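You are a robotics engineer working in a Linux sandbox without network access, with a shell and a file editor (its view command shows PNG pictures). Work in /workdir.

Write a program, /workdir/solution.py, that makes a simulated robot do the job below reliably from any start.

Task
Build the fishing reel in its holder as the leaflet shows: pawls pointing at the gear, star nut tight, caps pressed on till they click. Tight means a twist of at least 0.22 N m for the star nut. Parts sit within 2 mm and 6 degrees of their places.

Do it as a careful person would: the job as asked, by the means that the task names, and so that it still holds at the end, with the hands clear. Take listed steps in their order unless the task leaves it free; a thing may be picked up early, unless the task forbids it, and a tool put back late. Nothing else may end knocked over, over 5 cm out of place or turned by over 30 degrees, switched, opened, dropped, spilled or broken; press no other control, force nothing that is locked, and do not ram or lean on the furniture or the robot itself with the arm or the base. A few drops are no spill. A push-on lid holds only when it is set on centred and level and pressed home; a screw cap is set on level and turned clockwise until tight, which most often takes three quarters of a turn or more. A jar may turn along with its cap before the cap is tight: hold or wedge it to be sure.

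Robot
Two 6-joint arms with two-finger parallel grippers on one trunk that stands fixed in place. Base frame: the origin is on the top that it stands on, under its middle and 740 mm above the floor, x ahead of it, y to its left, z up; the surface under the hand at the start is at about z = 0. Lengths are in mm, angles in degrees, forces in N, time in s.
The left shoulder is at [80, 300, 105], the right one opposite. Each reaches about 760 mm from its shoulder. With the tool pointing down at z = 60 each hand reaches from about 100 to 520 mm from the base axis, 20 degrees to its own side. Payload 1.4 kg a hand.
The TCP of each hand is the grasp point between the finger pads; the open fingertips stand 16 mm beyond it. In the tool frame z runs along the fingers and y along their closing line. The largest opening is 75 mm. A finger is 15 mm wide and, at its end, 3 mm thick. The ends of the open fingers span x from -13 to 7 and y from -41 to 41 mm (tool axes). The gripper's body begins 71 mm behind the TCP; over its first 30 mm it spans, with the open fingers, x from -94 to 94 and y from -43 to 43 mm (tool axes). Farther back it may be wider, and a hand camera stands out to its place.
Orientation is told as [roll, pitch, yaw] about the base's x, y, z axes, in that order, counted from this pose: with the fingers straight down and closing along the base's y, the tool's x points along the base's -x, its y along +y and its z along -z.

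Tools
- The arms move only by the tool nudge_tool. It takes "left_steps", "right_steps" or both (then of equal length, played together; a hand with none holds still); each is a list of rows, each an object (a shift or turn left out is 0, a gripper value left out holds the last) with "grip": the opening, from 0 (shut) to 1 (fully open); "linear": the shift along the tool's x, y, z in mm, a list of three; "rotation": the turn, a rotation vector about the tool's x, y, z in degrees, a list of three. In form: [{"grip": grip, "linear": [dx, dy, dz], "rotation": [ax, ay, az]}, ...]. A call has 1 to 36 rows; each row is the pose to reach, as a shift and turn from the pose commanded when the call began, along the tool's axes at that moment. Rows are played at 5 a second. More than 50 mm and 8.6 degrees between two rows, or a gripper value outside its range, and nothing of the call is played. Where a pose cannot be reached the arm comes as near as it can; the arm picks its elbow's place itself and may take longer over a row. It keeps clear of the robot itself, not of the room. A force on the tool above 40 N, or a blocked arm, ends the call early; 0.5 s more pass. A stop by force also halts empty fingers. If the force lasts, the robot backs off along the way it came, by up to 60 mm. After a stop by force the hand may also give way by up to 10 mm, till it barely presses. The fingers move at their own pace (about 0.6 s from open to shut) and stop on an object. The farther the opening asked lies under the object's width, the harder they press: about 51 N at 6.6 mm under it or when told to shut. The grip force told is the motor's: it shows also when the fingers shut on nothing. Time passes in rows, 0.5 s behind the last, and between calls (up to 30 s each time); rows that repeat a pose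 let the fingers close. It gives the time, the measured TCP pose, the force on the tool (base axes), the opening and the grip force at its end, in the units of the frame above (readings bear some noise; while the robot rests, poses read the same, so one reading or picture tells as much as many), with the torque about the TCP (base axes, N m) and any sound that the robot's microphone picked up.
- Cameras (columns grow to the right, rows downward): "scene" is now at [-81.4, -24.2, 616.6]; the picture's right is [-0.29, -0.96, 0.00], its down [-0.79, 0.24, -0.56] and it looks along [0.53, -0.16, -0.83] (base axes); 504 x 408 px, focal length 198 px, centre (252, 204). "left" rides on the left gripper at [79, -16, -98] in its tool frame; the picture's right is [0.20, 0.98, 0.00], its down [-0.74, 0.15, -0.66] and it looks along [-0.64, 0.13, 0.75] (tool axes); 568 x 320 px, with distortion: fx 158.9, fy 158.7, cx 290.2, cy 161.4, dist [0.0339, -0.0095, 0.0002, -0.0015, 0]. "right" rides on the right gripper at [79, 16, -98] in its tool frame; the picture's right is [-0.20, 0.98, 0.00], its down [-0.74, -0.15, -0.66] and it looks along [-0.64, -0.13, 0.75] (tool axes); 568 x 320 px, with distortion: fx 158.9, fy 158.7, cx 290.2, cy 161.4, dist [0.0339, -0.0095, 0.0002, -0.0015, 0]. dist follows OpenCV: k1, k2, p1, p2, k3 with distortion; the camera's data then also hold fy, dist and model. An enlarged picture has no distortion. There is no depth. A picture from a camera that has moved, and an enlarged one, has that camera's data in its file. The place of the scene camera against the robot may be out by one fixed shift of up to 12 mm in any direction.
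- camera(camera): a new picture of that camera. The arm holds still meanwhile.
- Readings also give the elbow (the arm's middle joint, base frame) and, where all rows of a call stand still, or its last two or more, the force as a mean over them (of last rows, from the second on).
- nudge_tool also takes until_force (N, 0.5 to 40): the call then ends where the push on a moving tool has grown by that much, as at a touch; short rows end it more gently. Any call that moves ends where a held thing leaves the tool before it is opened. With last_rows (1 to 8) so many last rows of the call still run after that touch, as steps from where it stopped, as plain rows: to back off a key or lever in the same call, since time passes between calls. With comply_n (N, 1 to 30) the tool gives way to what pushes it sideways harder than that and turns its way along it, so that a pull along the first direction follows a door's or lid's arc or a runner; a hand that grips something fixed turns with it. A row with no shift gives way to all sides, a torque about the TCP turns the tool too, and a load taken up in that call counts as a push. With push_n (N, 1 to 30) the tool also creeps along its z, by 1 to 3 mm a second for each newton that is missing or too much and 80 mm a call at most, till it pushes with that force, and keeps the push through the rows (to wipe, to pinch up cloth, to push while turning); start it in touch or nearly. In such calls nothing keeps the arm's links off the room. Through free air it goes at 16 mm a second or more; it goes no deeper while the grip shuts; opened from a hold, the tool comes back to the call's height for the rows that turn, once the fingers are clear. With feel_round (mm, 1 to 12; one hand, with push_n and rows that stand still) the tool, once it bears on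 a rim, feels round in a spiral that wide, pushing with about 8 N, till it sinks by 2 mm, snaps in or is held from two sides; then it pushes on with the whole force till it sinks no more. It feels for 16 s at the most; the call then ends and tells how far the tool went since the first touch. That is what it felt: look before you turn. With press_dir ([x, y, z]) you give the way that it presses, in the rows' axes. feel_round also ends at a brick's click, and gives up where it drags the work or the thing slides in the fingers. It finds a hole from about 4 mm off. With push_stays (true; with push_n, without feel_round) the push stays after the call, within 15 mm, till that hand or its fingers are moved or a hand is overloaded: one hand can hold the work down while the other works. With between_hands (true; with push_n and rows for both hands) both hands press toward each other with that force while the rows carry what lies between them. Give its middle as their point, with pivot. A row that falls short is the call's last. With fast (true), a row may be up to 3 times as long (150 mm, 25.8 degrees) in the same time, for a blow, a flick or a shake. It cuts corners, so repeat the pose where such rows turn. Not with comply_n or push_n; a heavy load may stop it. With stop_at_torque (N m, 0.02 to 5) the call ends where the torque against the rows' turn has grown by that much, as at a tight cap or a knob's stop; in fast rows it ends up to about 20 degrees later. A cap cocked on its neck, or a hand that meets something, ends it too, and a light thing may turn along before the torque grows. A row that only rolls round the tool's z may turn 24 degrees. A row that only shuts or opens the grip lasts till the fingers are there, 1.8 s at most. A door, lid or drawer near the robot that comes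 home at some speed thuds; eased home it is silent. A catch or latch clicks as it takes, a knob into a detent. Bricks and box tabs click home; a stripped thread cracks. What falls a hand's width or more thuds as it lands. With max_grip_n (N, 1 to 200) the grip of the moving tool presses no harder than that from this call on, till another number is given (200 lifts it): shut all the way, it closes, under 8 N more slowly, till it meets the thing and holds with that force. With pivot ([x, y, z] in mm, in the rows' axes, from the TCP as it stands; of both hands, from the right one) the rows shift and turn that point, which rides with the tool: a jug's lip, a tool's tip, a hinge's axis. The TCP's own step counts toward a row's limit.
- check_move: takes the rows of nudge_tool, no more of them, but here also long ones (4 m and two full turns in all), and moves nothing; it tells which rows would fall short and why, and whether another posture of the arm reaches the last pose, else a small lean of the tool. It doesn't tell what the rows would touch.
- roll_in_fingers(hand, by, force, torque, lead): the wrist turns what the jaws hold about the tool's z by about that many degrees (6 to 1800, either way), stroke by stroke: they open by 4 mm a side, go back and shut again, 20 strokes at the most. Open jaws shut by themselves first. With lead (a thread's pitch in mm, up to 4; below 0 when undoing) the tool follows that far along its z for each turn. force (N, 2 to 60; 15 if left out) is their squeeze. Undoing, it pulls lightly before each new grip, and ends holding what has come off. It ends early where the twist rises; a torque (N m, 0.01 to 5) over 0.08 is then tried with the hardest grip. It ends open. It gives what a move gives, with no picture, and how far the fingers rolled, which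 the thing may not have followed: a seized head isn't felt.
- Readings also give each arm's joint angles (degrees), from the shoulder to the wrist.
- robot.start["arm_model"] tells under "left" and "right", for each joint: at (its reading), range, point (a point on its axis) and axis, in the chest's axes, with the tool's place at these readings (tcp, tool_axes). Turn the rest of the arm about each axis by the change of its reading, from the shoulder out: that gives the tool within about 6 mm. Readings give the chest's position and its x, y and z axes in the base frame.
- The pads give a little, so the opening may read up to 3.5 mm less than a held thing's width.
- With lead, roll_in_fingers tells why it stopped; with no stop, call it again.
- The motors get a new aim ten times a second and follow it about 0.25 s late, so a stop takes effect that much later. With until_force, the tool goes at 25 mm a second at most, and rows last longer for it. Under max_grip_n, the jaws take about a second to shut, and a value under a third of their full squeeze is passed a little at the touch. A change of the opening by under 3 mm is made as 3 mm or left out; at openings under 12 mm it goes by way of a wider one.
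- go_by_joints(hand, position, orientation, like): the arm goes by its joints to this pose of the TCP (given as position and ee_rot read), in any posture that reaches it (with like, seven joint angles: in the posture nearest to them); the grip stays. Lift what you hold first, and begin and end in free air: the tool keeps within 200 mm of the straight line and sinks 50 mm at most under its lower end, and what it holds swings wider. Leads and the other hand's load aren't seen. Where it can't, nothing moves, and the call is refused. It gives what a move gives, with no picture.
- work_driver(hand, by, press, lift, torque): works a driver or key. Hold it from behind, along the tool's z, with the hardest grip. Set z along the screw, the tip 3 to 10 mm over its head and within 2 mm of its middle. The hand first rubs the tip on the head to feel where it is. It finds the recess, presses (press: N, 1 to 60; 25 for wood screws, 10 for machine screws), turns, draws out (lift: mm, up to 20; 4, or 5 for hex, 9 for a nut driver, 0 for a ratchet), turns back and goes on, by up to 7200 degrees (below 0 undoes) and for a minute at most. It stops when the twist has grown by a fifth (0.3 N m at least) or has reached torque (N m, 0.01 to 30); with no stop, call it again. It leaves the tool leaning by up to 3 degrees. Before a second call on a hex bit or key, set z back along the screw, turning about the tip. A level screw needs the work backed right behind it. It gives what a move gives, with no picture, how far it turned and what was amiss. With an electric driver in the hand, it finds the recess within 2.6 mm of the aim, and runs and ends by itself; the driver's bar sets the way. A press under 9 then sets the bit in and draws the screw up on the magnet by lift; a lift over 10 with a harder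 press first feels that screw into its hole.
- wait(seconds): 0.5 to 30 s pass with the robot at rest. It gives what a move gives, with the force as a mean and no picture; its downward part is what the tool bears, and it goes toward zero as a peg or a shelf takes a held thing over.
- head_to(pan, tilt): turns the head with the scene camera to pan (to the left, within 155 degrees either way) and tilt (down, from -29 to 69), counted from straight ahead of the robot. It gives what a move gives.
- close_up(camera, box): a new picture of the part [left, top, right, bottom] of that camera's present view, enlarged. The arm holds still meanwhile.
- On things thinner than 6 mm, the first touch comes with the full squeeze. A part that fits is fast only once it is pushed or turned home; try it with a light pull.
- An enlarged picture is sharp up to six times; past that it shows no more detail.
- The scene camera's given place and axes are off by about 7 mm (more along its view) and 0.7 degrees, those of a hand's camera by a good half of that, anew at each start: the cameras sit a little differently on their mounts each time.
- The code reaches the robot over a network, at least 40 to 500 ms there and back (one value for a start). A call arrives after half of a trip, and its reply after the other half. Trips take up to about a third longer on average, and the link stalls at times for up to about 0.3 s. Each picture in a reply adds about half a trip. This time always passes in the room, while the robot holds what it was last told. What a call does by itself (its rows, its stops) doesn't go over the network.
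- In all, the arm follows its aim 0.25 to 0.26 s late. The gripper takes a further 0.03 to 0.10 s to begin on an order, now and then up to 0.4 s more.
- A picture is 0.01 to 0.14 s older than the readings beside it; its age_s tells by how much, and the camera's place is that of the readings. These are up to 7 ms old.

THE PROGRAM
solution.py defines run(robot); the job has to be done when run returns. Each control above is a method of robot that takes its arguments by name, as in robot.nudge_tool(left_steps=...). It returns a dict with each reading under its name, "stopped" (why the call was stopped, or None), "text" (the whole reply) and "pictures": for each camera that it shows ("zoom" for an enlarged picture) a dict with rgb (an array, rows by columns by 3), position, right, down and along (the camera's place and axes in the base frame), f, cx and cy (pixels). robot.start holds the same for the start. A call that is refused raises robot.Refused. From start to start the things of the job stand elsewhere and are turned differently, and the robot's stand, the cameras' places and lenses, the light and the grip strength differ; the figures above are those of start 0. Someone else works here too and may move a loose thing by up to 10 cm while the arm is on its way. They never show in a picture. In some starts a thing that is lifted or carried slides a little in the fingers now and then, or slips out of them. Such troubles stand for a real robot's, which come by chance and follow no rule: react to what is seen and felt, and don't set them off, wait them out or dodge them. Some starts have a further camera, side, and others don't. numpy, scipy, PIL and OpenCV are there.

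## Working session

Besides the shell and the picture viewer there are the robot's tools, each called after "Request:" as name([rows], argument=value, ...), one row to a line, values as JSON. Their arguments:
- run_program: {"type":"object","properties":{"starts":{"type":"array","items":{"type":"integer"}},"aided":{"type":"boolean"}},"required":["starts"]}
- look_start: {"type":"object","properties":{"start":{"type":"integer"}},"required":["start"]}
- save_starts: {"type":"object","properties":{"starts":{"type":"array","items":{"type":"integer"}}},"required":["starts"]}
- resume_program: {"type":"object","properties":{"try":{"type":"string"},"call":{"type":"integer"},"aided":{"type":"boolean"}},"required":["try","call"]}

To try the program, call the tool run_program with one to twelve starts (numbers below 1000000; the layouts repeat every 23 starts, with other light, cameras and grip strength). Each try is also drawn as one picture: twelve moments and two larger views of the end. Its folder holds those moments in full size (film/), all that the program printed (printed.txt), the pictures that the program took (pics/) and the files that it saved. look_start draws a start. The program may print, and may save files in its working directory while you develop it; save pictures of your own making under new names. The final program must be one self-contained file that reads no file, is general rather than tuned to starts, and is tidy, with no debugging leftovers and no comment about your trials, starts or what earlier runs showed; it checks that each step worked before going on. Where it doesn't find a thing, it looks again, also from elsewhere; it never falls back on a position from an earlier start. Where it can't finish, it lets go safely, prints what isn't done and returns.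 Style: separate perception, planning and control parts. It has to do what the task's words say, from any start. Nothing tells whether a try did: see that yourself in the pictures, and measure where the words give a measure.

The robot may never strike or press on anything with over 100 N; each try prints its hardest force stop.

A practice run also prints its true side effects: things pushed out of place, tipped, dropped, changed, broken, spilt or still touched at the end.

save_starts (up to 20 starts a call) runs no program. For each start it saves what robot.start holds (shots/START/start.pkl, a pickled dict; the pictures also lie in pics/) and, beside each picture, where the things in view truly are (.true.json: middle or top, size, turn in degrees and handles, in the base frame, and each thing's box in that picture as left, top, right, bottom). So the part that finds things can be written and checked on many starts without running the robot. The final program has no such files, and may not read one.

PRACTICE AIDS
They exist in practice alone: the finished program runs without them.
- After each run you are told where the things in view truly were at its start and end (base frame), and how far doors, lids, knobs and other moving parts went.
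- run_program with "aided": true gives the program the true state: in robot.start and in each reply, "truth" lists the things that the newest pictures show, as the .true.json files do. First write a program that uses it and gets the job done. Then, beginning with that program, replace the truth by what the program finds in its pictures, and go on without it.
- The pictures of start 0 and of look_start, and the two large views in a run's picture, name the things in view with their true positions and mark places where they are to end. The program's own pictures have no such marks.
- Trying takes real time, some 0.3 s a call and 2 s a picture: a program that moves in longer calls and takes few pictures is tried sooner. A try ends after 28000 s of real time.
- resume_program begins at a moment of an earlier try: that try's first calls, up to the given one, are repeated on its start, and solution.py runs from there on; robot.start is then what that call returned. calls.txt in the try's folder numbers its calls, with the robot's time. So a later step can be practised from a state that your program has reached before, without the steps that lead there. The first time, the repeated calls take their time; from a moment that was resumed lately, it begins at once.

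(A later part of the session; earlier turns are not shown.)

```bash
cd /workdir && cat src/55_planning.py
```

```text
# ======================================================================================================
# Planning: how each part is held, where it goes, and how the arm gets there
# ======================================================================================================

LEANS = (10, 17, 3, 24, 31)
LONG_LEANS = LEANS + (38, 44, 50)
ALL_WAYS = tuple(range(0, 360, 15))


class Hold:
    """A way to hold a kind: the hand's directions in the part's frame, the part's width between the fingers,
    the height of the fingertips' lowest corner on it, and the height of what they can touch first, if anything."""

    def __init__(self, ways, width, height=0.0, floor=0.0, force=200.0):
        self.ways, self.width, self.height, self.floor, self.force = ways, width, height, floor, force

    def tool(self, way, lean):
        """The tool's pose in the part's frame."""
        axes = tool_axes(way, lean)
        tips = 0.06 * lean * heading(way) + (self.height + 6.4 * math.sin(math.radians(lean))) * UP
        return Pose(tips - FINGERTIP * axes[:, 2], axes)


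HOLDS = {
    PLATE: [Hold(ALL_WAYS, 12, 45, None)],
    PAWL: [Hold((0, 180, -15, 15, 165, 195), 14.8)],
    GEAR: [Hold(tuple(11.25 + 22.5 * k for k in range(16)), 36.3)],
    BEARING: [Hold(ALL_WAYS, 24)],
    SPOOL: [Hold(ALL_WAYS, 35.8, 23.65, 23.65)],
    WASHER: [Hold(ALL_WAYS, 34, -2.0, None, 12.0)],
    PRESSURE_PLATE: [Hold(ALL_WAYS, 34)],
    SLEEVE: [Hold(ALL_WAYS, 20)],
    NUT: [Hold(tuple(range(30, 360, 60)), 44, 1.5)],
    SPINDLE_CAP: [Hold(ALL_WAYS, 19, 1.5)],
    HANDLE: [Hold(ALL_WAYS, 18, 9, None)],
    HANDLE_CAP: [Hold(ALL_WAYS, 16, 1.5)],
    GUARD: [Hold((0, 180), 11.8, 28, None), Hold((90, 270), 45.6, 30, None)],
}


class Seat:
    """A part's place on another thing. The part goes straight down onto it from the entry height,
    and may be let go up to the drop above it."""

    def __init__(self, kind, base, x, y, z, entry, yaw=0.0, drop=0.0):
        self.kind, self.base, self.pose, self.rise, self.drop = kind, base, Pose.upright(x, y, z, yaw), entry - z, drop


SEATS = [
    Seat(PLATE, HOLDER, 0, 0, HOLDER_TOP, 28),
    Seat(PAWL, PLATE, PAWL_PIN, 0, 5.5, PAWL_PIN_TOP, 180, drop=5),
    Seat(PAWL, PLATE, -PAWL_PIN, 0, 5.5, PAWL_PIN_TOP, drop=5),
    Seat(GEAR, PLATE, 0, 0, 6.8, SPINDLE_TOP, drop=10),
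    Seat(BEARING, PLATE, 0, 0, 15.8, SPINDLE_TOP, drop=5),
    Seat(SPOOL, PLATE, 0, 0, 16.0, SPINDLE_TOP),
    Seat(BEARING, PLATE, 0, 0, 43.7, SPINDLE_TOP, drop=11),
    Seat(WASHER, PLATE, 0, 0, 52.0, SPINDLE_TOP, drop=5),
    Seat(PRESSURE_PLATE, PLATE, 0, 0, 55.0, SPINDLE_TOP, drop=3),
    Seat(SLEEVE, PLATE, 0, 0, 63.0, SPINDLE_TOP, drop=3),
    Seat(NUT, PLATE, 0, 0, 75.0, SPINDLE_TOP),
    Seat(SPINDLE_CAP, PLATE, 0, 0, 88.0, SPINDLE_TOP),
    Seat(HANDLE, SPOOL, HANDLE_PIN, 0, 23.65, HANDLE_PIN_TOP, drop=3),
    Seat(HANDLE, SPOOL, -HANDLE_PIN, 0, 23.65, HANDLE_PIN_TOP, drop=3),
    Seat(HANDLE_CAP, SPOOL, HANDLE_PIN, 0, 49.0, HANDLE_PIN_TOP),
    Seat(HANDLE_CAP, SPOOL, -HANDLE_PIN, 0, 49.0, HANDLE_PIN_TOP),
    Seat(GUARD, PLATE, 0, GUARD_PINS, 4.6, GUARD_PIN_TOP),
]


class Grasp:
    """A hold with one direction and lean: the part's pose in the tool's frame, and the room on each side of it."""

    def __init__(self, hold, way, lean, spare=6.0):
        self.hold, self.way, self.lean, self.spare = hold, way, lean, spare
        self.part = hold.tool(way, lean).inverse()

    @property
    def opening(self):
        return self.hold.width + 2 * self.spare


class Room:
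    """The free room for one arm, among the things of the scene, the robot's trunk and its other arm."""

    def __init__(self, scene, posture, other):
        self.posture = posture
        shapes = [thing.placed for thing in scene.things if thing.state != HELD] + other.blockers()
        trunk = np.concatenate([FEET.solids[0].cloud(6.0)[k] for k in range(0, 20)] + MAST.solids[0].cloud(0))
        self.points = np.concatenate([pose(shape.cloud) for shape, pose in shapes] + [scene.clutter, trunk])
        self.tree = cKDTree(self.points)

    def around_hand(self, tool, gap, above=-FAR, load=None):
        """The distance from the hand, and from its load, to the nearest point above some height."""
        points = self.points[self.tree.query_ball_point(tool((-10, 0, -45)), 150)]
        points = points[points[:, 2] > above]
        least = tool(camera_shape(self.posture.linkage.sign).corners)[:, 2].min()
        least = min(least, tool(hand_shape(round(gap)).pieces[-1])[:, 2].min())
        if len(points):
            local = tool.inverse()(points)
            shapes = [(hand_shape(round(gap)), local), (camera_shape(self.posture.linkage.sign), local)]
            shapes += [(load[0], load[1].inverse()(local))] if load else []
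            least = min([least] + [shape.distances(inner).min() for shape, inner in shapes])
        return float(least)

    def around_arm(self, joints):
        rods = self.posture.linkage.links(joints + self.posture.errors[:6])
        least = min(min(rod.a[2], rod.b[2]) - rod.radius for rod in rods)
        for rod in rods:
            near = self.tree.query_ball_point((rod.a + rod.b) / 2, norm(rod.b - rod.a) / 2 + rod.radius + 20)
            least = min([least] + ([rod.distances(self.points[near]).min()] if near else []))
        body = [Capsule(self.posture.linkage.base * [1, 1, 0], self.posture.linkage.base, 45), rods[0]]
        tool = self.posture.tool_at(joints)
        hand = tool(np.concatenate([camera_shape(self.posture.linkage.sign).corners, hand_shape(30).corners]))
        return float(min([least] + [rod.distances(hand).min() for rod in body]))

    def around(self, joints, gap, load=None):
        tool = self.posture.tool_at(joints)
        lowest = min(lowest_point(hand_shape(round(gap)), tool)[2], lowest_point(load[0], tool @ load[1])[2] if load else FAR)
        return min(self.around_hand(tool, gap, load=load), self.around_arm(joints), lowest)

    def effort(self, tool, least_room=3.0):
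        """How awkward a pose is for the arm; infinite where it can't be taken."""
        joints, room = self.posture.nearest_joints(tool)
        if room < least_room:
            return math.inf
        return max(0.0, 10 - room) / 4 + abs(joints[4]) / 40 + (joints[5] / 100) ** 2

    def tightness(self, tool, gap, wanted, least):
        """How cramped it is for a hand that comes straight down to a pose; infinite where it doesn't fit."""
        room = self.around_hand(tool, gap, lowest_point(hand_shape(round(gap)), tool)[2] + 0.3)
        if room < least or self.around_arm(self.posture.nearest_joints(tool)[0]) < 3:
            return math.inf
        return 3 * max(0.0, wanted - room) / wanted

    def route(self, goal, gap, load=None):
        """Joint angles to pass on the way to a goal, as low as is safe, or None if no way is free."""
        start, linkage = self.posture.read, self.posture.linkage
        ends = [(self.posture.tool_at(joints), self.around(joints, gap, load)) for joints in (start, goal)]

        def lifted(tool, height, reach=FAR):
            inward = max(0.0, linkage.reach_to(tool.p) - reach) * heading(linkage.direction_to(tool.p))
            return self.posture.nearest_joints(tool.raised(max(0.0, height - tool.p[2])).shifted(-inward))[0]

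        def spare_room(path, bar):
            worst = FAR
            for a, b in zip(path, path[1:]):
                steps = 1 + int(norm(linkage.tool(a).p - linkage.tool(b).p) / 20 + np.abs(b - a).max() / 8)
                for joints in np.linspace(a, b, steps + 1)[1:]:
                    place = self.posture.tool_at(joints).p
                    needed = min([16.0] + [room - 2 + 0.3 * norm(place - tool.p) for tool, room in ends])
                    worst = min(worst, self.around(joints, gap, load) - needed)
                    if worst < bar:
                        return worst
            return worst

        best, most = None, -9.0
        (here, _), (there, _) = ends
        for height, reaches in itertools.product((0, 70, 100, 135, 170, 210, 260), ((), (0,), (1,), (0, 1))):
            path = [start, lifted(here, height)] + [lifted((here, there)[end], height, 220) for end in reaches]
            path += [lifted(there, height), goal]
            room = spare_room(path, most)
            if room > most:
                best, most = path[1:], room
            if most >= 0:
                break
        return best


def lowest_point(shape, pose):
    corners = pose(shape.corners)
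    return corners[corners[:, 2].argmin()]


def grasps_of(room, thing, leans):
    """The grasps that an arm can take on a thing as it stands, each with its cost, the best first."""
    found = []
    for hold in HOLDS[thing.kind]:
        for way, lean in itertools.product(hold.ways, leans):
            tool = thing.pose @ hold.tool(way, lean)
            cost = abs(lean - 10) / 12 + room.effort(tool) + 0.3 * room.effort(tool.raised(15), 1.0)
            if cost < math.inf and thing.kind.shape.distances(hold.tool(way, lean)(fingertips(hold.width + 2))).min() > -0.5:
                found.append((cost, Grasp(hold, way, lean)))
    return sorted(found, key=lambda item: item[0])


def fingertips(gap):
    return np.concatenate([piece for piece in hand_shape(round(gap)).pieces[:-1]])


def crowding(room, thing, grasp):
    """How cramped a grasp is. The fingers open less wide where that helps."""
    options = []
    for spare in (6.0, 3.5):
        cost = room.tightness(thing.pose @ grasp.part.inverse(), grasp.hold.width + 2 * spare, min(spare, 5.0), 1.5)
        options.append((cost + (6 - spare) / 2, spare))
        if cost == 0:
            break
    cost, grasp.spare = min(options)
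    return cost


class Setting:
    """How a held part is set down: its pose there, and how far above that the hand has to let go."""

    def __init__(self, turn, short, cost):
        self.turn, self.short, self.cost = turn, short, cost


def settings_of(room, kind, grasp, place, rise, drop, known=None, turns=None):
    """The best way to set a held part straight down on a place from some height, or None."""
    known = {} if known is None else known
    period = kind.period or 15
    options = []
    for turn in np.arange(0, 360, period) if turns is None else turns:
        key = (round(grasp.way + turn) % 360, grasp.lean, grasp.hold)
        if key not in known:
            tool = place @ Pose(R=rot_z(turn)) @ grasp.part.inverse()
            known[key] = (0.0, 0.5 * room.effort(tool) + room.effort(tool.raised(rise + 8)))
            if known[key][1] < math.inf:
                known[key] = min(((short, known[key][1] + short / 4 + room.tightness(tool.raised(short), grasp.hold.width + 7, 2.5, 0.6))
                                  for short in np.linspace(0, drop, 1 + int(drop / 2))), key=lambda item: item[1])
        options.append(Setting(turn, *known[key]))
    best = min(options, key=lambda setting: setting.cost)
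    return best if best.cost < math.inf else None


def plan_move(room, thing, place, rise, drop, leans=LEANS, turns=None):
    """The best grasp that lets an arm take a thing and set it on a place: cost and grasp, or None."""
    best, known = None, {}
    for cost, grasp in grasps_of(room, thing, leans):
        if best and cost + 0.5 > best[0]:
            break
        setting = settings_of(room, thing.kind, grasp, place, rise, drop, known, turns)
        if setting and (best is None or cost + setting.cost < best[0]):
            cost += setting.cost + crowding(room, thing, grasp)
            if cost < (best[0] if best else math.inf):
                best = (cost, grasp)
    return best


def viewpoint(room, point, gap=40.0):
    """Joint angles from which the hand's camera looks down on a point from near by, or None."""
    linkage = room.posture.linkage
    options = []
    for turn, lean, (back, height) in itertools.product((0, -25, 25, -50, 50, -80, 80), (5, 20, 35, 50),
                                                        ((35, 75), (55, 110), (85, 145), (130, 150), (190, 170))):
        direction = linkage.direction_to(point) + turn
        tool = Pose(point - back * heading(direction) + height * UP, tool_axes(direction, lean))
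        options.append((room.effort(tool) + lean / 25 + (back + height) / 40, tool))
    for cost, tool in sorted(options, key=lambda option: option[0]):
        joints = room.posture.nearest_joints(tool)[0]
        if cost < math.inf and room.around(joints, gap) > 22:
            return joints
    return None
```

```bash
cd /workdir && cat src/60_control.py src/70_job.py
```

```text
# ======================================================================================================
# Control: moving an arm
# ======================================================================================================

FULL_OPENING = 75.0
USUAL_TRAIL = np.array([0.2, 0.62, 0.38, 0.3, 0.43, 0.22])
JOINT_STIFFNESS = np.array([80.0, 80.0, 80.0, 10.0, 10.0, 10.0])


class Trouble(Exception):
    """A step went wrong, and has to be begun again."""


class Arm:
    """Moves one arm. Friction makes each joint trail its aim, so the aim is put ahead by what was seen of that."""

    def __init__(self, robot, side):
        self.robot, self.side = robot, side
        self.posture = Posture(side)
        self.linkage = self.posture.linkage
        self.posture.note(robot.start)
        self.eye = HandEye(robot, self.posture)
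        self.aim = self.posture.read.copy()
        self.trail = np.array([-USUAL_TRAIL, USUAL_TRAIL])
        self.aim_known = True
        self.reply = robot.start
        self.load = self.grasp = None

    @property
    def tool(self):
        return self.posture.tool

    @property
    def gap(self):
        return self.posture.gap

    def note(self, reply):
        self.reply = reply
        self.posture.note(reply)
        if self.load:
            self.load.pose = self.tool @ self.grasp.part

    def play(self, aims, opening=None, **options):
        """Plays rows of joint aims; tells whether all were played."""
        aims = np.clip(aims, LOWEST_JOINTS + 0.3, HIGHEST_JOINTS - 0.3)
        aims[:, 2] = np.maximum(aims[:, 2], FOREARM_BEND + 1)
        for first in range(0, len(aims), 36):
            back = self.linkage.tool(self.aim).inverse()
            steps = [back @ self.linkage.tool(aim) for aim in aims[first:first + 36]]
            rows = [{"linear": step.p.tolist(), "rotation": rotation_vector(step.R).tolist()} for step in steps]
            if opening is not None:
                rows[0]["grip"] = float(np.clip(opening / FULL_OPENING, 0, 1))
            self.note(self.robot.nudge_tool(**{self.side + "_steps": rows}, **options))
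            self.aim = aims[first:first + 36][-1]
            if self.reply["stopped"] or "out of reach" in self.reply["text"] or "would meet" in self.reply["text"]:
                self.aim, self.aim_known = self.posture.read.copy(), False
                return False
        return True

    def follow(self, path, opening=None, free=False):
        """Goes through joint readings. After a slow move through free air, notes how far each joint trails."""
        middle, half = self.trail.mean(0), np.maximum((self.trail[1] - self.trail[0]) / 2, 0.05)
        lead, last, aims = np.clip((self.aim - self.posture.read - middle) / half, -1, 1), self.posture.read, []
        for joints in path:
            lead, last = np.clip(lead + (joints - last) / 0.06, -1, 1), joints
            aims.append(joints + middle + lead * half)
        done = self.play(self.in_steps(aims + aims[-1:]), opening)
        if done and free:
            for way, moved in enumerate((lead < -0.99, lead > 0.99)):
                self.trail[way, moved] += 0.5 * np.clip(self.aim - self.posture.read - self.trail[way], -0.6, 0.6)[moved]
        return done

    def in_steps(self, aims):
        """Puts in rows where two aims lie too far apart."""
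        rows = [self.aim]
        for aim in aims:
            a, b = self.linkage.tool(rows[-1]), self.linkage.tool(aim)
            rows += list(np.linspace(rows[-1], aim, 2 + int(max(norm(a.p - b.p) / 44, a.turn_to(b) / 7.8)))[1:])
        return np.array(rows[1:])

    def travel(self, stations, opening=None, pace=40.0):
        """Goes by the joints from station to station, slowing down at each."""
        self.find_aim()
        path, last = [], self.posture.read
        for station in stations:
            poses = [self.linkage.tool(joints) for joints in np.linspace(last, station, 7)]
            rows = sum(max(norm(a.p - b.p) / pace, a.turn_to(b) / 7.0) for a, b in zip(poses, poses[1:]))
            if rows > 0.02:
                share = np.linspace(0, 1, 2 + math.ceil(1.25 * rows))[1:]
                share = share - np.sin(2 * math.pi * share) / (8 * math.pi)
                path += [last + part * (station - last) for part in share]
            last = station
        if not self.follow(path or [last], opening):
            raise Trouble("the arm was stopped on its way")

    def slide(self, tool, pace=8.0, opening=None, free=True):
        """Takes the tool straight to a pose, by so many mm a row."""
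        start = self.tool
        count = max(1, math.ceil(max(norm(tool.p - start.p) / pace, start.turn_to(tool) / 5)))
        shares_of_way = list(np.linspace(0, 1, count + 1)[1:-1]) + [1 - 0.3 / count] * (count > 1) + [1.0]
        return self.follow([self.posture.nearest_joints(start.toward(tool, share))[0] for share in shares_of_way],
                           opening, free and pace <= 10)

    def settle(self, tool, point=(0, 0, FINGERTIP), within=0.45, tries=4):
        """Goes to a pose again and again, till a point of the tool lies right above or at its place."""
        for _ in range(tries):
            miss = tool(point) - self.tool(point)
            if norm(miss[:2]) < within and abs(miss[2]) < 1.2 and self.tool.turn_to(tool) < 0.8:
                return
            self.slide(tool)

    def touch_down(self, tool, beyond=8.0):
        """Sinks through a pose till the hand or its load is held up; tells whether it was."""
        for depth in np.arange(2.5, beyond + 0.1, 2.0):
            self.slide(tool.raised(-depth), 4.0, free=False)
            if self.tool.p[2] - (tool.p[2] - depth) > 1.7:
                return True
        return False

    def push(self, force, point):
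        """Aims the joints so that the hand presses straight with a force at a point that can't give way."""
        twist = self.linkage.twist(self.posture.read, point)[:3]
        bend = np.degrees(np.degrees(twist).T @ force / 1000 / JOINT_STIFFNESS)
        aim = self.posture.read + bend + np.where(bend > 0, self.trail[1], self.trail[0]) * np.minimum(np.abs(bend) / 0.3, 1)
        return self.play(self.in_steps(list(np.linspace(self.aim, aim, 4)[1:]) + [aim]))

    def relax(self):
        """Aims the joints at where they are."""
        self.play(self.in_steps([self.posture.read + self.trail.mean(0)]))

    def open(self, opening):
        self.play(np.array([self.aim] * 2), opening)

    def close(self, force):
        self.play(np.array([self.aim] * 3), 0.0, max_grip_n=force)

    def find_aim(self):
        """After a stop the aim is not known exactly; an absolute move to where the hand is sets it anew."""
        if not self.aim_known:
            aim = self.linkage.tool(self.aim)
            axes = aim.R @ TOOL_DOWN
            angles = [bearing_of((axes[2, 2], axes[2, 1])), -math.degrees(math.asin(axes[2, 0])), bearing_of(axes[:, 0])]
            try:
                self.note(self.robot.go_by_joints(hand=self.side, position=aim.p.tolist(), orientation=angles,
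                                                  like=list(self.reply[self.side + "_joint angles"])))
                self.aim_known = True
            except self.robot.Refused:
                pass

# ======================================================================================================
# Control: the steps of the job
# ======================================================================================================

PARKED = (100, 220, 205, 26)


class Stuck(Exception):
    """The job can't go on."""


class Bench:
    """The robot at the table: looking, travelling, taking things up and setting them down."""

    def __init__(self, robot):
        self.robot = robot
        self.scene = Scene()
        self.arms = [Arm(robot, side) for side in SIDES]
        self.overhead = Camera(robot, "scene")
        self.has_head = "head pan, tilt" in robot.start

    def other(self, arm):
        return self.arms[1 - self.arms.index(arm)]

    def room(self, arm):
        return Room(self.scene, arm.posture, self.other(arm).posture)

    def station(self, arm, direction, reach, height, lean):
        direction *= arm.linkage.sign
        return arm.linkage.solve(Pose(flat(arm.linkage.base) + reach * heading(direction) + height * UP,
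                                      tool_axes(direction, lean)))[0]

    def go(self, arm, joints, opening=None):
        """Takes an arm to joint readings by a free way."""
        other = self.other(arm)
        if arm.load is None and other.load is None and not self.is_parked(other):
            self.park(other)
        load = (arm.load.kind.shape, arm.grasp.part) if arm.load else None
        path = self.room(arm).route(joints, max(arm.gap, opening or 0), load)
        if path is None:
            raise Trouble("no free way for the arm")
        arm.travel(path, opening, 30.0 if load else 42.0)

    def is_parked(self, arm):
        return np.abs(arm.posture.read - self.station(arm, *PARKED)).max() < 6

    def park(self, arm):
        path = self.room(arm).route(self.station(arm, *PARKED), arm.gap)
        if path is None:
            raise Trouble("no free way for the arm")
        arm.travel(path)

    def start(self):
        """Looks over the table with the arms as they stand and with the arms drawn aside."""
        calibrated = [arm.eye.calibrate() for arm in self.arms]
        self.survey()
        for arm, done in zip(self.arms, calibrated):
            lifted = Pose(flat(arm.tool.p) + max(arm.tool.p[2], 180) * UP, rot_y(-20) @ arm.tool.R)
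            arm.travel([arm.posture.nearest_joints(lifted)[0], self.station(arm, 0, 200, 205, 26)])
            arm.aim_known = False
            done = done or arm.eye.calibrate()
            arm.travel([self.station(arm, *PARKED)])
            if not (done or arm.eye.calibrate()):
                raise Stuck("the fingertips don't show in the hand's camera")
        self.survey()

    def survey(self):
        cells = CELLS[::3, ::3].reshape(-1, 3)
        cells = cells[[within_reach(cell) and cell[0] > 0.6 * abs(cell[1]) - 400 for cell in cells]]
        blockers = [(MAST, Pose())] + [blocker for arm in self.arms for blocker in arm.posture.blockers()]
        for pan in (-30, 30) if self.has_head else (0,):
            if self.has_head:
                self.robot.head_to(pan=pan, tilt=57)
                pose = camera_pose(self.robot.camera(camera="scene")["pictures"]["scene"])
                pictures = self.overhead.take(pose, cells[cells[:, 1] * np.sign(pan) > -200], 4.5)
            else:
                pictures = self.overhead.take(self.overhead.told, cells, 6.0)
            head = [] if self.has_head else [(HEAD, Pose())]
            self.scene.survey(View.stitched(pictures, camera_pose(pictures[0]), blockers + head))

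    def inspect(self, arm, point, reach=70.0):
        """Goes to look at a place from near by; returns the things that were seen there."""
        joints = viewpoint(self.room(arm), point)
        if joints is None:
            raise Trouble("no place to look from")
        self.go(arm, joints, 50.0)
        return arm.eye.look_round(self.scene, flat(point), reach)

    def sight(self, arm, thing, zoom=4.0, **options):
        """Finds a known thing again from where the hand is."""
        view = arm.eye.view(thing.middle + min(thing.kind.shape.radius + 6, 60) * round_directions(8), zoom)
        others = [other.placed for other in self.scene.near(thing.pose.p, 100, [thing]) if other.kind is not LEAFLET]
        others += [(arm.load.kind.shape, arm.load.pose)] if arm.load else []
        return view and arm.eye.follow(view, thing, others, **options)

    def pick(self, arm, thing, grasp):
        """Takes a thing up and finds how it sits in the fingers."""
        hold, shape = grasp.hold, thing.kind.shape
        zoom = 4.5 if shape.radius < 30 else 2.5
        above = min(shape.height - hold.height, 30.0) + 10
        self.go(arm, arm.posture.nearest_joints((thing.pose @ grasp.part.inverse()).raised(above))[0], grasp.opening)
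        for height in (above, 0.4 * above):
            if not self.sight(arm, thing, zoom, play=3.0):
                raise Trouble(f"the {thing.kind.name} isn't where it was")
            arm.settle((thing.pose @ grasp.part.inverse()).raised(above), within=1.5, tries=2)
            arm.slide((thing.pose @ grasp.part.inverse()).raised(max(0.4 * height - 2, 4)))
        target = thing.pose @ grasp.part.inverse()
        touched = hold.floor is not None and arm.touch_down(target.raised(hold.floor - hold.height))
        if touched:
            arm.posture.felt(lowest_point(hand_shape(round(arm.gap)), arm.tool), thing.pose.p[2] + hold.floor)
        if not touched or hold.height > hold.floor:
            arm.settle(target, within=1.0, tries=2)
        else:
            arm.relax()
        arm.close(hold.force)
        if not -4.5 < arm.gap - hold.width < 2.5:
            arm.open(grasp.opening)
            arm.slide(arm.tool.raised(above))
            raise Trouble(f"the fingers missed the {thing.kind.name}")
        part = arm.tool.inverse() @ thing.pose
        part = part.turned(turn_onto(part.axis, part.axis * [1, 0, 1]), part((0, 0, hold.height + 4)))
        grasp.part = part.shifted([0, -part((0, 0, hold.height + 4))[1], 0])
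        arm.load, arm.grasp, thing.state = thing, grasp, HELD
        arm.slide(arm.tool.raised(12))
        self.check_load(arm, (1.5, 0.4, 0.4 if touched else 0.9), (0.7, 0.7, 5))

    def check_load(self, arm, shift=(0.3, 0.15, 0.15), turn=(0.3, 0.3, 1.0), view=None):
        """Looks how the load sits in the fingers now."""
        kind, grasp = arm.load.kind, arm.grasp
        if arm.gap < grasp.hold.width - 5:
            self.forget_load(arm)
            raise Trouble(f"the {kind.name} slipped out of the fingers")
        view = view or self.grip_view(arm)
        fit = arm.eye.held(view, kind, grasp.part, shift, turn)
        grasp.part = fit.pose
        arm.load.pose = arm.tool @ fit.pose

    def grip_view(self, arm):
        shape = arm.load.kind.shape
        return arm.eye.view(arm.tool([(0, 0, FINGERTIP)]), 4.0 if shape.radius < 30 else 2.0)

    def forget_load(self, arm):
        self.scene.things.remove(arm.load)
        arm.load = arm.grasp = None

    def let_go(self, arm, state, clear_of):
        """Opens the fingers and draws the hand straight up till its fingertips are above some height."""
        thing, opening = arm.load, arm.grasp.hold.width + 7
        thing.pose, thing.state = thing.pose.levelled(), state
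        arm.load = None
        arm.open(opening)
        arm.slide(arm.tool.raised(max(clear_of + 6 - arm.tool((0, 0, FINGERTIP))[2], 5)), 12.0)
        arm.grasp = None


class Builder(Bench):
    """Fits the parts one after the other."""

    def seat_pose(self, seat):
        return self.scene.one(seat.base).pose @ seat.pose

    def choose(self, seat):
        """The loose thing to use for a seat."""
        loose = [thing for thing in self.scene.things if thing.state == LOOSE
                 and thing.merits.get(REST_WITH_WASHER if seat.kind is WASHER and thing.kind is not WASHER else seat.kind, 0) > 0.25]
        return max(loose, key=lambda thing: thing.merits.get(seat.kind, thing.merit), default=None)

    def fetch(self, seat):
        """Gets a part for a seat into a hand that can fit it."""
        thing = self.choose(seat)
        if thing is None:
            raise Stuck(f"no {seat.kind.name} found")
        arm = min(self.arms, key=lambda arm: arm.linkage.reach_to(thing.pose.p) + arm.linkage.reach_to(self.seat_pose(seat).p))
        seen = self.inspect(arm, thing.middle, 70.0 + thing.kind.shape.radius / 2)
        seen = [other for other in seen if other.kind in (seat.kind, REST_WITH_WASHER if seat.kind is WASHER else None)]
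        if not seen:
            raise Trouble(f"the {seat.kind.name} isn't where it was")
        thing = seen[0]
        if thing.kind is REST_WITH_WASHER:
            self.scene.things.remove(thing)
            self.scene.things += [Thing(REST, thing.pose, unsure=2.0), Thing(WASHER, thing.pose.raised(REST_TOP), unsure=2.0)]
            thing = self.scene.things[-1]
        plan = plan_move(self.room(arm), thing, self.seat_pose(seat), seat.rise, seat.drop)
        if plan is None:
            raise Stuck(f"the {seat.kind.name} can't be brought to its place")
        self.pick(arm, thing, plan[1])
        return arm

    def sight_seat(self, arm, seat):
        """Looks at the load, the holder and the thing that carries the seat."""
        holder, base = self.scene.one(HOLDER), self.scene.one(seat.base)
        near = self.grip_view(arm)
        self.check_load(arm, view=near)
        wide = arm.eye.view([holder.middle], 1.8)
        in_hand = [(arm.load.kind.shape, arm.grasp.part)]
        wide.blockers += in_hand
        near.blockers += in_hand
        fitted = [thing for thing in self.scene.things if thing.state == FITTED]
        found = arm.eye.follow(wide, holder, [thing.placed for thing in fitted], 0.25, holder.unsure / 2, 0.5)
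        holder.unsure = 0.4
        if base is not holder:
            others = [thing.placed for thing in fitted if thing is not base]
            found = arm.eye.follow(wide, base, others, 0.2, 0.7, 2.0) or found
            found = arm.eye.follow(near, base, others, 0.2, 0.7, 1.0) or found
        if not found:
            raise Trouble(f"the {base.kind.name} doesn't show")

    def insert(self, arm, seat):
        """Brings the load over its seat, lines it up by sight and lowers it."""
        kind = arm.load.kind
        way = bearing_of(-arm.grasp.part.inverse().R[:, 0])
        setting = settings_of(self.room(arm), kind, arm.grasp, self.seat_pose(seat), seat.rise, seat.drop)
        if setting is None:
            raise Stuck(f"the {kind.name} can't be brought to its place")

        def tool(height):
            return (self.seat_pose(seat) @ Pose(R=rot_z(setting.turn))).raised(height) @ arm.grasp.part.inverse()

        self.go(arm, arm.posture.nearest_joints(tool(seat.rise + 14))[0])
        for attempt in range(4):
            for height in (7, 2.5) if attempt == 0 else (2.5,):
                self.sight_seat(arm, seat)
                arm.slide(tool(seat.rise + height))
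            self.sight_seat(arm, seat)
            arm.settle(tool(seat.rise + 2), arm.grasp.part.p)
            depth = max(seat.rise - 7, setting.short - 1)
            arm.slide(tool(depth), 3.0, free=False)
            if kind is NUT or self.height_over(arm, seat) < seat.rise - 3.5:
                break
            arm.slide(tool(seat.rise + 4), free=False)
        else:
            raise Stuck(f"the {kind.name} won't go on")
        if kind is NUT:
            return self.screw_on(arm, seat)
        if setting.short:
            arm.slide(tool(setting.short), 7.0, free=False)
        else:
            arm.slide(tool(0), 7.0, free=False)
            arm.touch_down(tool(0))
            arm.relax()
        if kind in (SPINDLE_CAP, HANDLE_CAP):
            self.press(arm, seat)
        thing = arm.load
        self.let_go(arm, FITTED, self.seat_pose(seat).p[2] + max(seat.rise, kind.shape.height))
        thing.pose, thing.unsure = self.seat_pose(seat) @ Pose(R=rot_z(setting.turn)), 1.0

    def height_over(self, arm, seat):
        return arm.load.pose.p[2] - self.seat_pose(seat).p[2]

    def screw_on(self, arm, seat):
        raise Stuck("nut")

    def press(self, arm, seat):
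        pass

    def fit(self, seat):
        for _ in range(4):
            try:
                return self.insert(self.fetch(seat), seat)
            except Trouble as trouble:
                print("again:", trouble)
                if any(arm.load for arm in self.arms):
                    raise Stuck(str(trouble))
        raise Stuck(f"the {seat.kind.name} isn't fitted")


def run(robot):
    builder = Builder(robot)
    try:
        builder.start()
        for seat in SEATS:
            builder.fit(seat)
    except Stuck as stuck:
        print("not done:", stuck)
```

```bash
cd /workdir && cat src/20_solids.py src/25_parts.py
```

```text
# ======================================================================================================
# Solids: what the things look like
# ======================================================================================================

FAR = 1e9
QUARTER_TURN = rot_z(90).T


def shares(n):
    return (np.arange(n) + 0.5)[:, None] / n


def round_directions(n, over=360.0, start=0.0):
    angles = np.radians(start + over * shares(n))
    return np.hstack([np.cos(angles), np.sin(angles), 0 * angles])


def span_in_slab(start, step, low, high):
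    """Along rays, the stretch over which one coordinate lies between two values."""
    step = np.where(np.abs(step) < 1e-9, 1e-9, step)
    a, b = (low - start) / step, (high - start) / step
    return np.minimum(a, b), np.maximum(a, b)


def span_in_circle(start, step, radius):
    """Along rays, the stretch that lies within an upright cylinder about the origin."""
    a = np.maximum((step ** 2).sum(1), 1e-12)
    b = (start * step).sum(1)
    root = b * b - a * ((start ** 2).sum(1) - radius ** 2)
    half = np.sqrt(np.maximum(root, 0))
    return np.where(root > 0, (-b - half) / a, FAR), np.where(root > 0, (-b + half) / a, FAR)


class Lathe:
    """A turned solid. Its wall and its bore are lists of (radius, z) from below.

    The rings (radius, z, weight) are the circles on it that show as edges; the top's rim may be rounded.
    """

    def __init__(self, wall, bore=(), rings=(), at=(0, 0), rounded=0.0, weight=1.0):
        self.wall, self.bore = ([(*a, *b) for a, b in zip(line, line[1:]) if b[1] > a[1]] for line in (wall, bore))
        self.rings, self.rounded, self.weight = rings, rounded, weight
        self.at = np.array([at[0], at[1], 0.0])
        if rounded:
            r0, z0, r1, z1 = self.wall.pop()
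            self.wall += [(r0, z0, r1, z1 - rounded), (r1, z1 - rounded, r1 - 0.6 * rounded, z1)]

    def edges(self, eye, spacing, counts):
        eye, found = eye - self.at, []
        for radius, z, weight in self.rings:
            out = round_directions(counts.of(2 * math.pi * radius / spacing, 10))
            found.append((radius * out + z * UP, out @ QUARTER_TURN, weight))
        far, toward = max(math.hypot(eye[0], eye[1]), 1e-6), bearing_of(eye)
        for r0, z0, r1, z1 in self.wall[:-1] if self.rounded else self.wall:
            cosine = (r0 + (r1 - r0) / (z1 - z0) * (eye[2] - z0)) / far
            n = counts.of((z1 - z0) / spacing, 0)
            if counts.of(abs(cosine) < 1, 0) and n:
                for sign in (-1, 1):
                    out = heading(toward + sign * math.degrees(math.acos(np.clip(cosine, -1, 1))))
                    low, high = r0 * out + z0 * UP, r1 * out + z1 * UP
                    found.append((low + shares(n) * (high - low), np.tile(unit(high - low), (n, 1)), 1.0))
        if self.rounded:
            radius, z = self.wall[-1][:2]
            out = round_directions(counts.of(math.pi * radius / spacing, 6), 180, toward + 90)
            core = (radius - self.rounded) * out + z * UP
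            across, up = ((eye - core) * out).sum(1), eye[2] - z
            slope = np.arctan2(up, across) - np.arccos(self.rounded / np.hypot(up, across))
            normals = np.cos(slope)[:, None] * out + np.sin(slope)[:, None] * UP
            points = core + self.rounded * normals
            found.append((points, unit(np.cross(normals, eye - points)), 1.0))
        return [(points + self.at, tangents, weight * self.weight) for points, tangents, weight in found]

    def hides(self, points, rays):
        points, inside = points - self.at, 0.0
        for sections, sign in ((self.wall, 1), (self.bore, -1)):
            for r0, z0, r1, z1 in sections:
                a, b = span_in_slab(points[:, 2], rays[:, 2], z0, z1)
                c, d = span_in_circle(points[:, :2], rays[:, :2], min(r0, r1) - 0.03 if sign > 0 else max(r0, r1) + 0.03)
                inside += sign * np.maximum(np.minimum(b, d) - np.maximum(np.maximum(a, c), 0), 0)
        return inside > 0.1 + np.zeros(len(points))

    def pieces(self):
        """Convex pieces, each as its corner points."""
        out = round_directions(24)
        return [np.concatenate([r0 * out + z0 * UP, r1 * out + z1 * UP]) + self.at for r0, z0, r1, z1 in self.wall]

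    def distances(self, points):
        radii, z = np.hypot(*(points - self.at)[:, :2].T), points[:, 2]
        return np.min([np.maximum(radii - max(r0, r1), np.maximum(z0 - z, z - z1)) for r0, z0, r1, z1 in self.wall]
                      or [FAR + z], 0)

    def cloud(self, spacing):
        """Points on the surface."""
        if not self.wall:
            return []
        path = np.reshape(self.wall, (-1, 2)).tolist() + np.reshape(self.bore, (-1, 2)).tolist()[::-1]
        path = np.array(path + [(0.01, path[-1][1])] * bool(path[-1][1]))
        profile = np.concatenate([np.linspace(a, b, 1 + math.ceil(norm(b - a) / spacing))[1:] for a, b in zip(path, path[1:])])
        return [r * round_directions(max(6, math.ceil(7 * r / spacing))) + z * UP + self.at for r, z in profile]


class Block:
    """A convex solid between two polygons with the same number of corners."""

    def __init__(self, bottom, top, weight=1.0, show="top sides bottom"):
        self.bottom, self.top = np.array(bottom, float), np.array(top, float)
        self.weight = weight
        ahead = np.roll(np.arange(len(self.top)), -1)
        lines = {"top": zip(self.top, self.top[ahead]), "sides": zip(self.bottom, self.top),
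                 "bottom": zip(self.bottom, self.bottom[ahead])}
        self.lines = [line for name in show.split() for line in lines[name]]
        normals = np.cross(self.bottom[ahead] - self.bottom + self.top[ahead] - self.top, self.top - self.bottom)
        anchors = np.concatenate([self.bottom, [self.bottom[0], self.top[0]]])
        caps = [np.cross(face, face[ahead]).sum(0) for face in (self.bottom, self.top)]
        normals = unit(np.concatenate([normals, caps]))
        middle = (self.bottom.mean(0) + self.top.mean(0)) / 2
        self.normals = normals * np.sign(((anchors - middle) * normals).sum(1))[:, None]
        self.limits = (anchors * self.normals).sum(1) - 0.03

    @staticmethod
    def prism(polygon, z0, z1, **options):
        return Block([(x, y, z0) for x, y in polygon], [(x, y, z1) for x, y in polygon], **options)

    @staticmethod
    def box(x0, x1, y0, y1, z0, z1, **options):
        return Block.prism([(x0, y0), (x1, y0), (x1, y1), (x0, y1)], z0, z1, **options)

    def edges(self, eye, spacing, counts):
        return line_samples(self.lines, spacing, counts, self.weight)

    def hides(self, points, rays):
        slope = rays @ self.normals.T
        slope = np.where(np.abs(slope) < 1e-9, 1e-9, slope)
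        reach = (self.limits - points @ self.normals.T) / slope
        enter = np.maximum(np.where(slope < 0, reach, -FAR).max(1), 0)
        return np.where(slope > 0, reach, FAR).min(1) - enter > 0.1

    def pieces(self):
        return [np.concatenate([self.bottom, self.top])]

    def distances(self, points):
        return (points @ self.normals.T - self.limits).max(1)

    def cloud(self, spacing):
        middle, found = np.tile(self.top.mean(0), (len(self.top), 1)), []
        for start, end in ((self.bottom, self.top), (self.top, middle)):
            for ring in np.linspace(start, end, 1 + math.ceil(np.abs(end - start).max() / spacing))[1:]:
                found += [np.linspace(a, b, 1 + math.ceil(norm(b - a) / spacing))[1:] for a, b in zip(ring, np.roll(ring, 1, 0))]
        return found


class Bar(Block):
    """A box with rounded edges. What shows of it is its outline and the border of its flat top."""

    def __init__(self, x0, x1, y0, y1, z0, z1, rounded, weight=1.0):
        self.core, solid = (Block.box(x0 + d, x1 - d, y0 + d, y1 - d, z0 + d, z1 - d) for d in (rounded, 0.43 * rounded))
        super().__init__(solid.bottom, solid.top, weight)
        self.rounded = rounded

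    def edges(self, eye, spacing, counts):
        outline, corners = [], self.core.pieces()[0]
        for (a, b), sign in itertools.product(self.core.lines, (-1, 1)):
            out = sign * unit(np.cross(b - a, eye - a))
            out = unit(out + self.rounded / norm(eye - a) * unit(eye - a))
            if counts.of(((corners - a) @ out).max() < 1e-6, 0):
                outline.append((a + self.rounded * out, b + self.rounded * out))
        border = [(a + self.rounded * UP, b + self.rounded * UP) for a, b in self.core.lines[:4]]
        return (line_samples(outline, spacing, counts, self.weight)
                + line_samples(border, spacing, counts, 0.4 * self.weight))


class Capsule:
    """A rod with round ends. It shows no edges; it only stands in the way."""

    weight = 0.0

    def __init__(self, a, b, radius):
        self.a, self.b, self.radius = np.array(a, float), np.array(b, float), radius

    def hides(self, points, rays):
        offsets = self.a + shares(8) * (self.b - self.a) - points[:, None]
        along = np.maximum((offsets * rays[:, None]).sum(2), 0)
        return ((offsets ** 2).sum(2) - along ** 2).min(1) < self.radius ** 2

    def distances(self, points):
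        share = np.clip((points - self.a) @ (self.b - self.a) / max(norm(self.b - self.a) ** 2, 1e-9), 0, 1)
        return np.linalg.norm(points - self.a - share[:, None] * (self.b - self.a), axis=1) - self.radius

    def pieces(self):
        ball = self.radius * unit([v for v in itertools.product((-1, 0, 1), repeat=3) if any(v)])
        return [np.concatenate([self.a + ball, self.b + ball])]

    def cloud(self, spacing):
        ball = self.radius * unit([v for v in itertools.product((-1, 0, 1), repeat=3) if any(v)])
        return [middle + ball for middle in np.linspace(self.a, self.b, 2 + int(norm(self.b - self.a) / 25))]


class Lines:
    """Edges that belong to no solid of their own."""

    def __init__(self, path, closed=False, weight=1.0):
        path = np.array(path, float)
        self.lines = list(zip(path, np.roll(path, -1, 0)))[:None if closed else -1]
        self.weight = weight

    def edges(self, eye, spacing, counts):
        return line_samples(self.lines, spacing, counts, self.weight)

    def hides(self, points, rays):
        return np.zeros(len(points), bool)

    def pieces(self):
        return []

    def distances(self, points):
        return np.full(len(points), FAR)

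    def cloud(self, spacing):
        return []


def line_samples(lines, spacing, counts, weight):
    found = []
    for a, b in lines:
        n = counts.of(norm(b - a) / spacing, 1)
        found.append((a + shares(n) * (b - a), np.tile(unit(b - a), (n, 1)), weight * min(norm(b - a) / spacing, 1)))
    return found


class Counts:
    def of(self, wanted, least):
        return max(int(round(float(wanted))), least)


class Shape:
    """Solids in one frame. The origin is under the thing, on its main axis, and z points up."""

    def __init__(self, solids):
        self.solids = list(solids)
        self.pieces = [piece for solid in self.solids for piece in solid.pieces()]
        corners = np.concatenate(self.pieces) if self.pieces else self.edges(UP, 5)[0]
        self.corners = corners
        self.radius = float(np.hypot(corners[:, 0], corners[:, 1]).max())
        self.height = float(corners[:, 2].max())

    def cloud(self):
        spacing = np.clip(self.radius / 20, 2.0, 12.0)
        return np.concatenate([points for solid in self.solids for points in solid.cloud(spacing)])

    def distances(self, points):
        """How far points are from the shape, at the least."""
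        return np.min([solid.distances(points) for solid in self.solids], 0)

    def edges(self, eye, spacing, counts=Counts()):
        """Points on the edges, the edges' directions there, and how much each point counts."""
        found = [edge for solid in self.solids if solid.weight for edge in solid.edges(eye, spacing, counts)]
        return (np.concatenate([e[0] for e in found]), np.concatenate([e[1] for e in found]),
                np.concatenate([np.full(len(e[0]), e[2]) for e in found]))

    def hides(self, points, eye):
        rays = unit(eye - points)
        hidden = np.zeros(len(points), bool)
        for solid in self.solids:
            hidden |= solid.hides(points, rays)
        return hidden


# ======================================================================================================
# The things of the job, and the hand
# ======================================================================================================

SPINDLE_TOP = 98.0
PAWL_PIN, PAWL_PIN_TOP = 35.0, 16.7
GUARD_PINS, GUARD_PIN_TOP = -68.2, 19.7
HANDLE_PIN, HANDLE_PIN_TOP = 41.2, 57.0
HOLDER_TOP = 16.0
REST_TOP = 15.0
FINGERTIP = 16.0
LEAFLET_TOP = 57.0


def pin(radius, chamfer, z0, z1, at):
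    return Lathe([(radius, z0), (radius, z1 - chamfer), (radius - chamfer, z1)],
                 rings=[(radius - chamfer, z1, 1.5), (radius, z1 - chamfer, 0.4)], at=at, weight=1.8)


def bush(radius, height, bevel, bore, mouth, foot=1.0, printed=()):
    """A plain ring with a bevelled rim and a countersunk bore; foot tells how well its lower edge shows."""
    wall = [(radius, 0), (radius, height - bevel), (radius - bevel, height)]
    hole = [(bore, 0), (bore, height - mouth + bore), (mouth, height)]
    rings = [(radius, 0, foot)] + [(r, z, 1.0) for r, z in wall[1:] + hole[1:]] + [(r, height, 1.5) for r in printed]
    return Shape([Lathe(wall, hole, rings)])


def guide_block(axes, inner, outer, sides, top_inner):
    def level(start, z):
        return [axes @ [r, w, z] for r, w in ((start, sides[0]), (outer, sides[0]), (outer, sides[1]), (start, sides[1]))]
    return [Block(level(inner, HOLDER_TOP), level(inner, 22), show="sides bottom"),
            Block(level(inner, 22), level(top_inner, 28), show="top sides")]


def holder_shape():
    solids = [Block.box(-78, 78, -83.1, 92.3, 0, HOLDER_TOP)]
    solids += [Block.box(78 * s, 98 * s, -7, 16, 0, 4, weight=0.3) for s in (-1, 1)]
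    for direction in (35, 145, 215, 325):
        solids += guide_block(rot_z(direction), 60.0, 70.3, (-7.7, 7.7), 63.5)
    for sign in (-1, 1):
        solids += guide_block(np.diag([sign, 1, 1]), 8.7, 19.4, (63.9, 74.3), 11.6)
    return Shape(solids)


def plate_shape():
    dish = Lathe([(60, 0), (60, 15.2)], [(56.65, 5.5), (56.65, 15.2)],
                 [(60, 0, 1), (60, 15.2, 1), (56.65, 15.2, 0.6), (56.65, 5.5, 0.3)])
    spindle = Lathe([(6, 5.5), (6, 72.7), (5, 72.7), (5, 97), (4, SPINDLE_TOP)], weight=1.5,
                    rings=[(9.05, 6.8, 1), (5, 72.7, 0.7), (5, 97, 0.5), (4, SPINDLE_TOP, 1.5)])
    pins = [pin(3.0, 1.0, 5.5, PAWL_PIN_TOP, (s * PAWL_PIN, 0)) for s in (-1, 1)]
    pins += [pin(3.45, 1.35, 4.6, GUARD_PIN_TOP, (s * 18, GUARD_PINS)) for s in (-1, 1)]
    lug, stem = Block.box(-25.7, 25.7, -76.9, -54, 0, 4.6), Block.box(-7, 7, 58, 81, 0, 12.2)
    return Shape([dish, spindle, lug, stem, Bar(-34, 34, 81, 84.6, 0, 15, 1.6, 0.7)] + pins)


def spool_shape():
    body = Lathe([(54, 0), (54, 3), (46, 3), (46, 20.5), (54, 20.5), (54, 23.65), (17.9, 23.65), (17.9, 36)],
                 [(6.4, 0), (6.4, 27.7), (12.5, 27.7), (12.5, 34.8), (13.7, 36)],
                 [(54, 0, 1), (54, 23.65, 1), (17.9, 23.65, 0.5), (17.6, 36, 1.5), (13.7, 36, 1.5),
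                  (12.5, 27.7, 0.7), (6.4, 27.7, 1)])
    pins = [pin(3.95, 1.3, 23.65, HANDLE_PIN_TOP, (s * HANDLE_PIN, 0)) for s in (-1, 1)]
    dots = [Lathe([], at=38.24 * heading(a), rings=[(4.85, 23.65, 0.7)]) for a in (45, 90, 135, 225, 270, 315)]
    return Shape([body] + pins + dots)


def guard_shape():
    legs = [Lathe([(7, 0), (7, 15.6), (4.45, 15.6), (4.45, 32.4)], rings=[(7, 0, 0.5), (7, 15.6, 1)], at=(s * 18, 0))
            for s in (-1, 1)]
    return Shape([Bar(-22.8, 22.8, -5.9, 5.9, 32.3, 41, 1.65, 1.5)] + legs)


def pawl_shape():
    def teardrop(radius, z):
        start = math.degrees(math.acos(radius / 15.2))
        return [(15.2, 0, z)] + [radius * heading(a) + z * UP for a in np.linspace(start, 360 - start, 15)]
    return Shape([Block(teardrop(7.4, 0), teardrop(7.4, 9), show="top"), Lines(teardrop(7.6, 0), True, 0.4),
                  Lathe([], rings=[(3.87, 9, 1), (3.3, 8.4, 0.6)])])


def gear_shape():
    teeth = np.array([(16.2 if k % 2 else 18.5) * heading(11.25 * k) for k in range(32)])
    return Shape([Lines(teeth + 8.3 * UP, True), Lines(teeth, True, 0.6),
                  Lathe([(16.2, 0), (16.2, 8.3)], [(6.2, 0), (6.2, 8.3)], weight=0),
                  Lathe([(10, 8.3), (10, 9)], [(6.2, 8.3), (6.5, 9)], [(6.5, 9, 1.5), (6.15, 8.5, 1), (10, 9, 0.2)])])


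def nut_shape():
    arm = np.array([(9, -4.4, 0), (20.3, -2.35, 0), (22, 0, 0), (20.3, 2.35, 0), (9, 4.4, 0)])
    hub = Lathe([(10.7, 0), (10.7, 11)], [(5.5, 0), (5.5, 11)], [(5.5, 11, 2), (10.7, 11, 0.4), (10.7, 0, 0.5)])
    return Shape([hub] + [Block.prism((arm @ rot_z(60 * k).T)[:, :2], 1.5, 10.5, show="top bottom") for k in range(6)])


def washer_shape(z=0.0):
    rings = [(17, z + 3, 1), (17, z, 0.5), (6.6, z + 3, 1.5), (6.6, z, 0.7)]
    return Shape([Lathe([(17, z), (17, z + 3)], [(6.6, z), (6.6, z + 3)], rings)])


def cap_shape(radius):
    return Shape([Lathe([(radius, 0), (radius, 13)], rings=[(radius, 0, 1)], rounded=radius / 2)])


def rest_shape():
    return Shape([Block.box(-30, 30, -25, 25, 0, 5), Block.box(-6.8, 6.8, -25, 25, 5, REST_TOP)])


def finger_solids(gap):
    """Both fingers in the tool's frame: wedges with a flat side toward the camera."""
    levels = [(FINGERTIP, -6.2, 6.4, 2.5), (-12.2, -26.2, 7.2, 7.05), (-45, -49.5, 7.6, 20.4), (-71, -68, 12, 30)]
    solids = []
    for sign in (-1, 1):
        rings = [[(x, sign * (gap / 2 + y), z) for x, y in ((far, 0), (near, 0), (near, thick), (far, thick))]
                 for z, far, near, thick in levels]
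        solids += [Block(a, b, weight=0) for a, b in zip(rings, rings[1:])]
        solids += [Lines([rings[2][2], rings[1][2], rings[0][2], rings[0][1], rings[0][0], rings[1][0], rings[2][0]])]
    return solids


@functools.lru_cache(maxsize=64)
def hand_shape(gap):
    half = max(45.0, gap / 2 + 32)
    return Shape(finger_solids(gap) + [Block.box(-94, 14, -half, half, -104, -71, weight=0)])


@functools.lru_cache(maxsize=2)
def camera_shape(sign):
    lens = (84, -17 * sign, -103)
    return Shape([Capsule((-10, 0, -112), lens, 9), Capsule(lens, lens, 21)])


def feet_shape():
    """The mast's foot and the plates that the arms stand on."""
    solids = [Lathe([(50, 0), (50, 40), (44, 40), (44, 58), (31, 58), (31, 105)], rings=[(50, 0, 1)])]
    for side in (-300, 300):
        solids += [Block.box(25, 95, side - 100, side + 100, 0, 0.5, show="top")]
        solids += [Lathe([], at=(x, side + y), rings=[(3, 0, 1.5)]) for x in (40, 80) for y in (-90, -50, 50, 90)]
    return Shape(solids)


def leaflet_shape():
    board = [[(-210, y - 2, z), (210, y - 2, z), (210, y, z), (-210, y, z)] for y, z in ((-94.5, 0), (LEAFLET_TOP, 265))]
    stand = [[(-210, y0, z), (210, y0, z), (210, y1, z), (-210, y1, z)] for y0, y1, z in ((-94, 96, 0), (2, 4, 170))]
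    rim = [board[0][0], board[0][1], board[1][1], board[1][0]]
    return Shape([Block(*board, weight=0), Block(*stand, weight=0), Lines(np.array(rim) - [0, 0.2, 0], True)])


FEET = feet_shape()
MAST = Shape([Capsule((0, 0, 105), (-160, 0, 560), 20)] + [Capsule((60, y, 30), (60, y, 105), 42) for y in (-300, 300)])
HEAD = Shape([Capsule((-125, -50, 600), (-125, 50, 600), 55)])


class Kind:
    """A kind of thing. It looks the same after a turn by its period (0: it is round)."""

    def __init__(self, name, shape, paint, period=0.0, count=1):
        self.name, self.shape, self.paint, self.period, self.count = name, shape, paint, period, count

    def yaws(self, step):
        return np.arange(0, self.period, self.period / math.ceil(self.period / step)) if self.period else [0.0]


LEAFLET = Kind("leaflet", leaflet_shape(), "paper", 360)
HOLDER = Kind("holder", holder_shape(), "wood", 360)
PLATE = Kind("back plate", plate_shape(), "black", 360)
PAWL = Kind("pawl", pawl_shape(), "steel", 360, 2)
GEAR = Kind("gear", gear_shape(), "brass", 22.5)
BEARING = Kind("bearing", bush(12, 8, 0.6, 6.5, 7.5, 0.4, (8.1, 10.33)), "sealed", count=2)
SPOOL = Kind("spool", spool_shape(), "red", 180)
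REST = Kind("washer rest", rest_shape(), "wood", 180)
WASHER = Kind("cork washer", washer_shape(), "wood")
REST_WITH_WASHER = Kind("cork washer on its rest", Shape(REST.shape.solids + washer_shape(REST_TOP).solids), "wood", 180)
PRESSURE_PLATE = Kind("pressure plate", bush(17, 8, 0.5, 6.35, 7.35, 0.4), "steel")
SLEEVE = Kind("sleeve", bush(10, 12, 0.45, 6.4, 7.4), "black")
NUT = Kind("star nut", nut_shape(), "brass", 60)
SPINDLE_CAP = Kind("spindle cap", cap_shape(9.5), "red")
HANDLE = Kind("handle", bush(9, 25, 0.4, 4.35, 5.65), "ivory", count=2)
HANDLE_CAP = Kind("handle cap", cap_shape(8), "blue", count=2)
GUARD = Kind("line guard", guard_shape(), "steel", 180)
LARGE_KINDS = {HOLDER: 85, PLATE: 60, SPOOL: 54}
SMALL_KINDS = (PAWL, GEAR, BEARING, REST_WITH_WASHER, PRESSURE_PLATE, SLEEVE, NUT, SPINDLE_CAP, HANDLE, HANDLE_CAP, GUARD)
```

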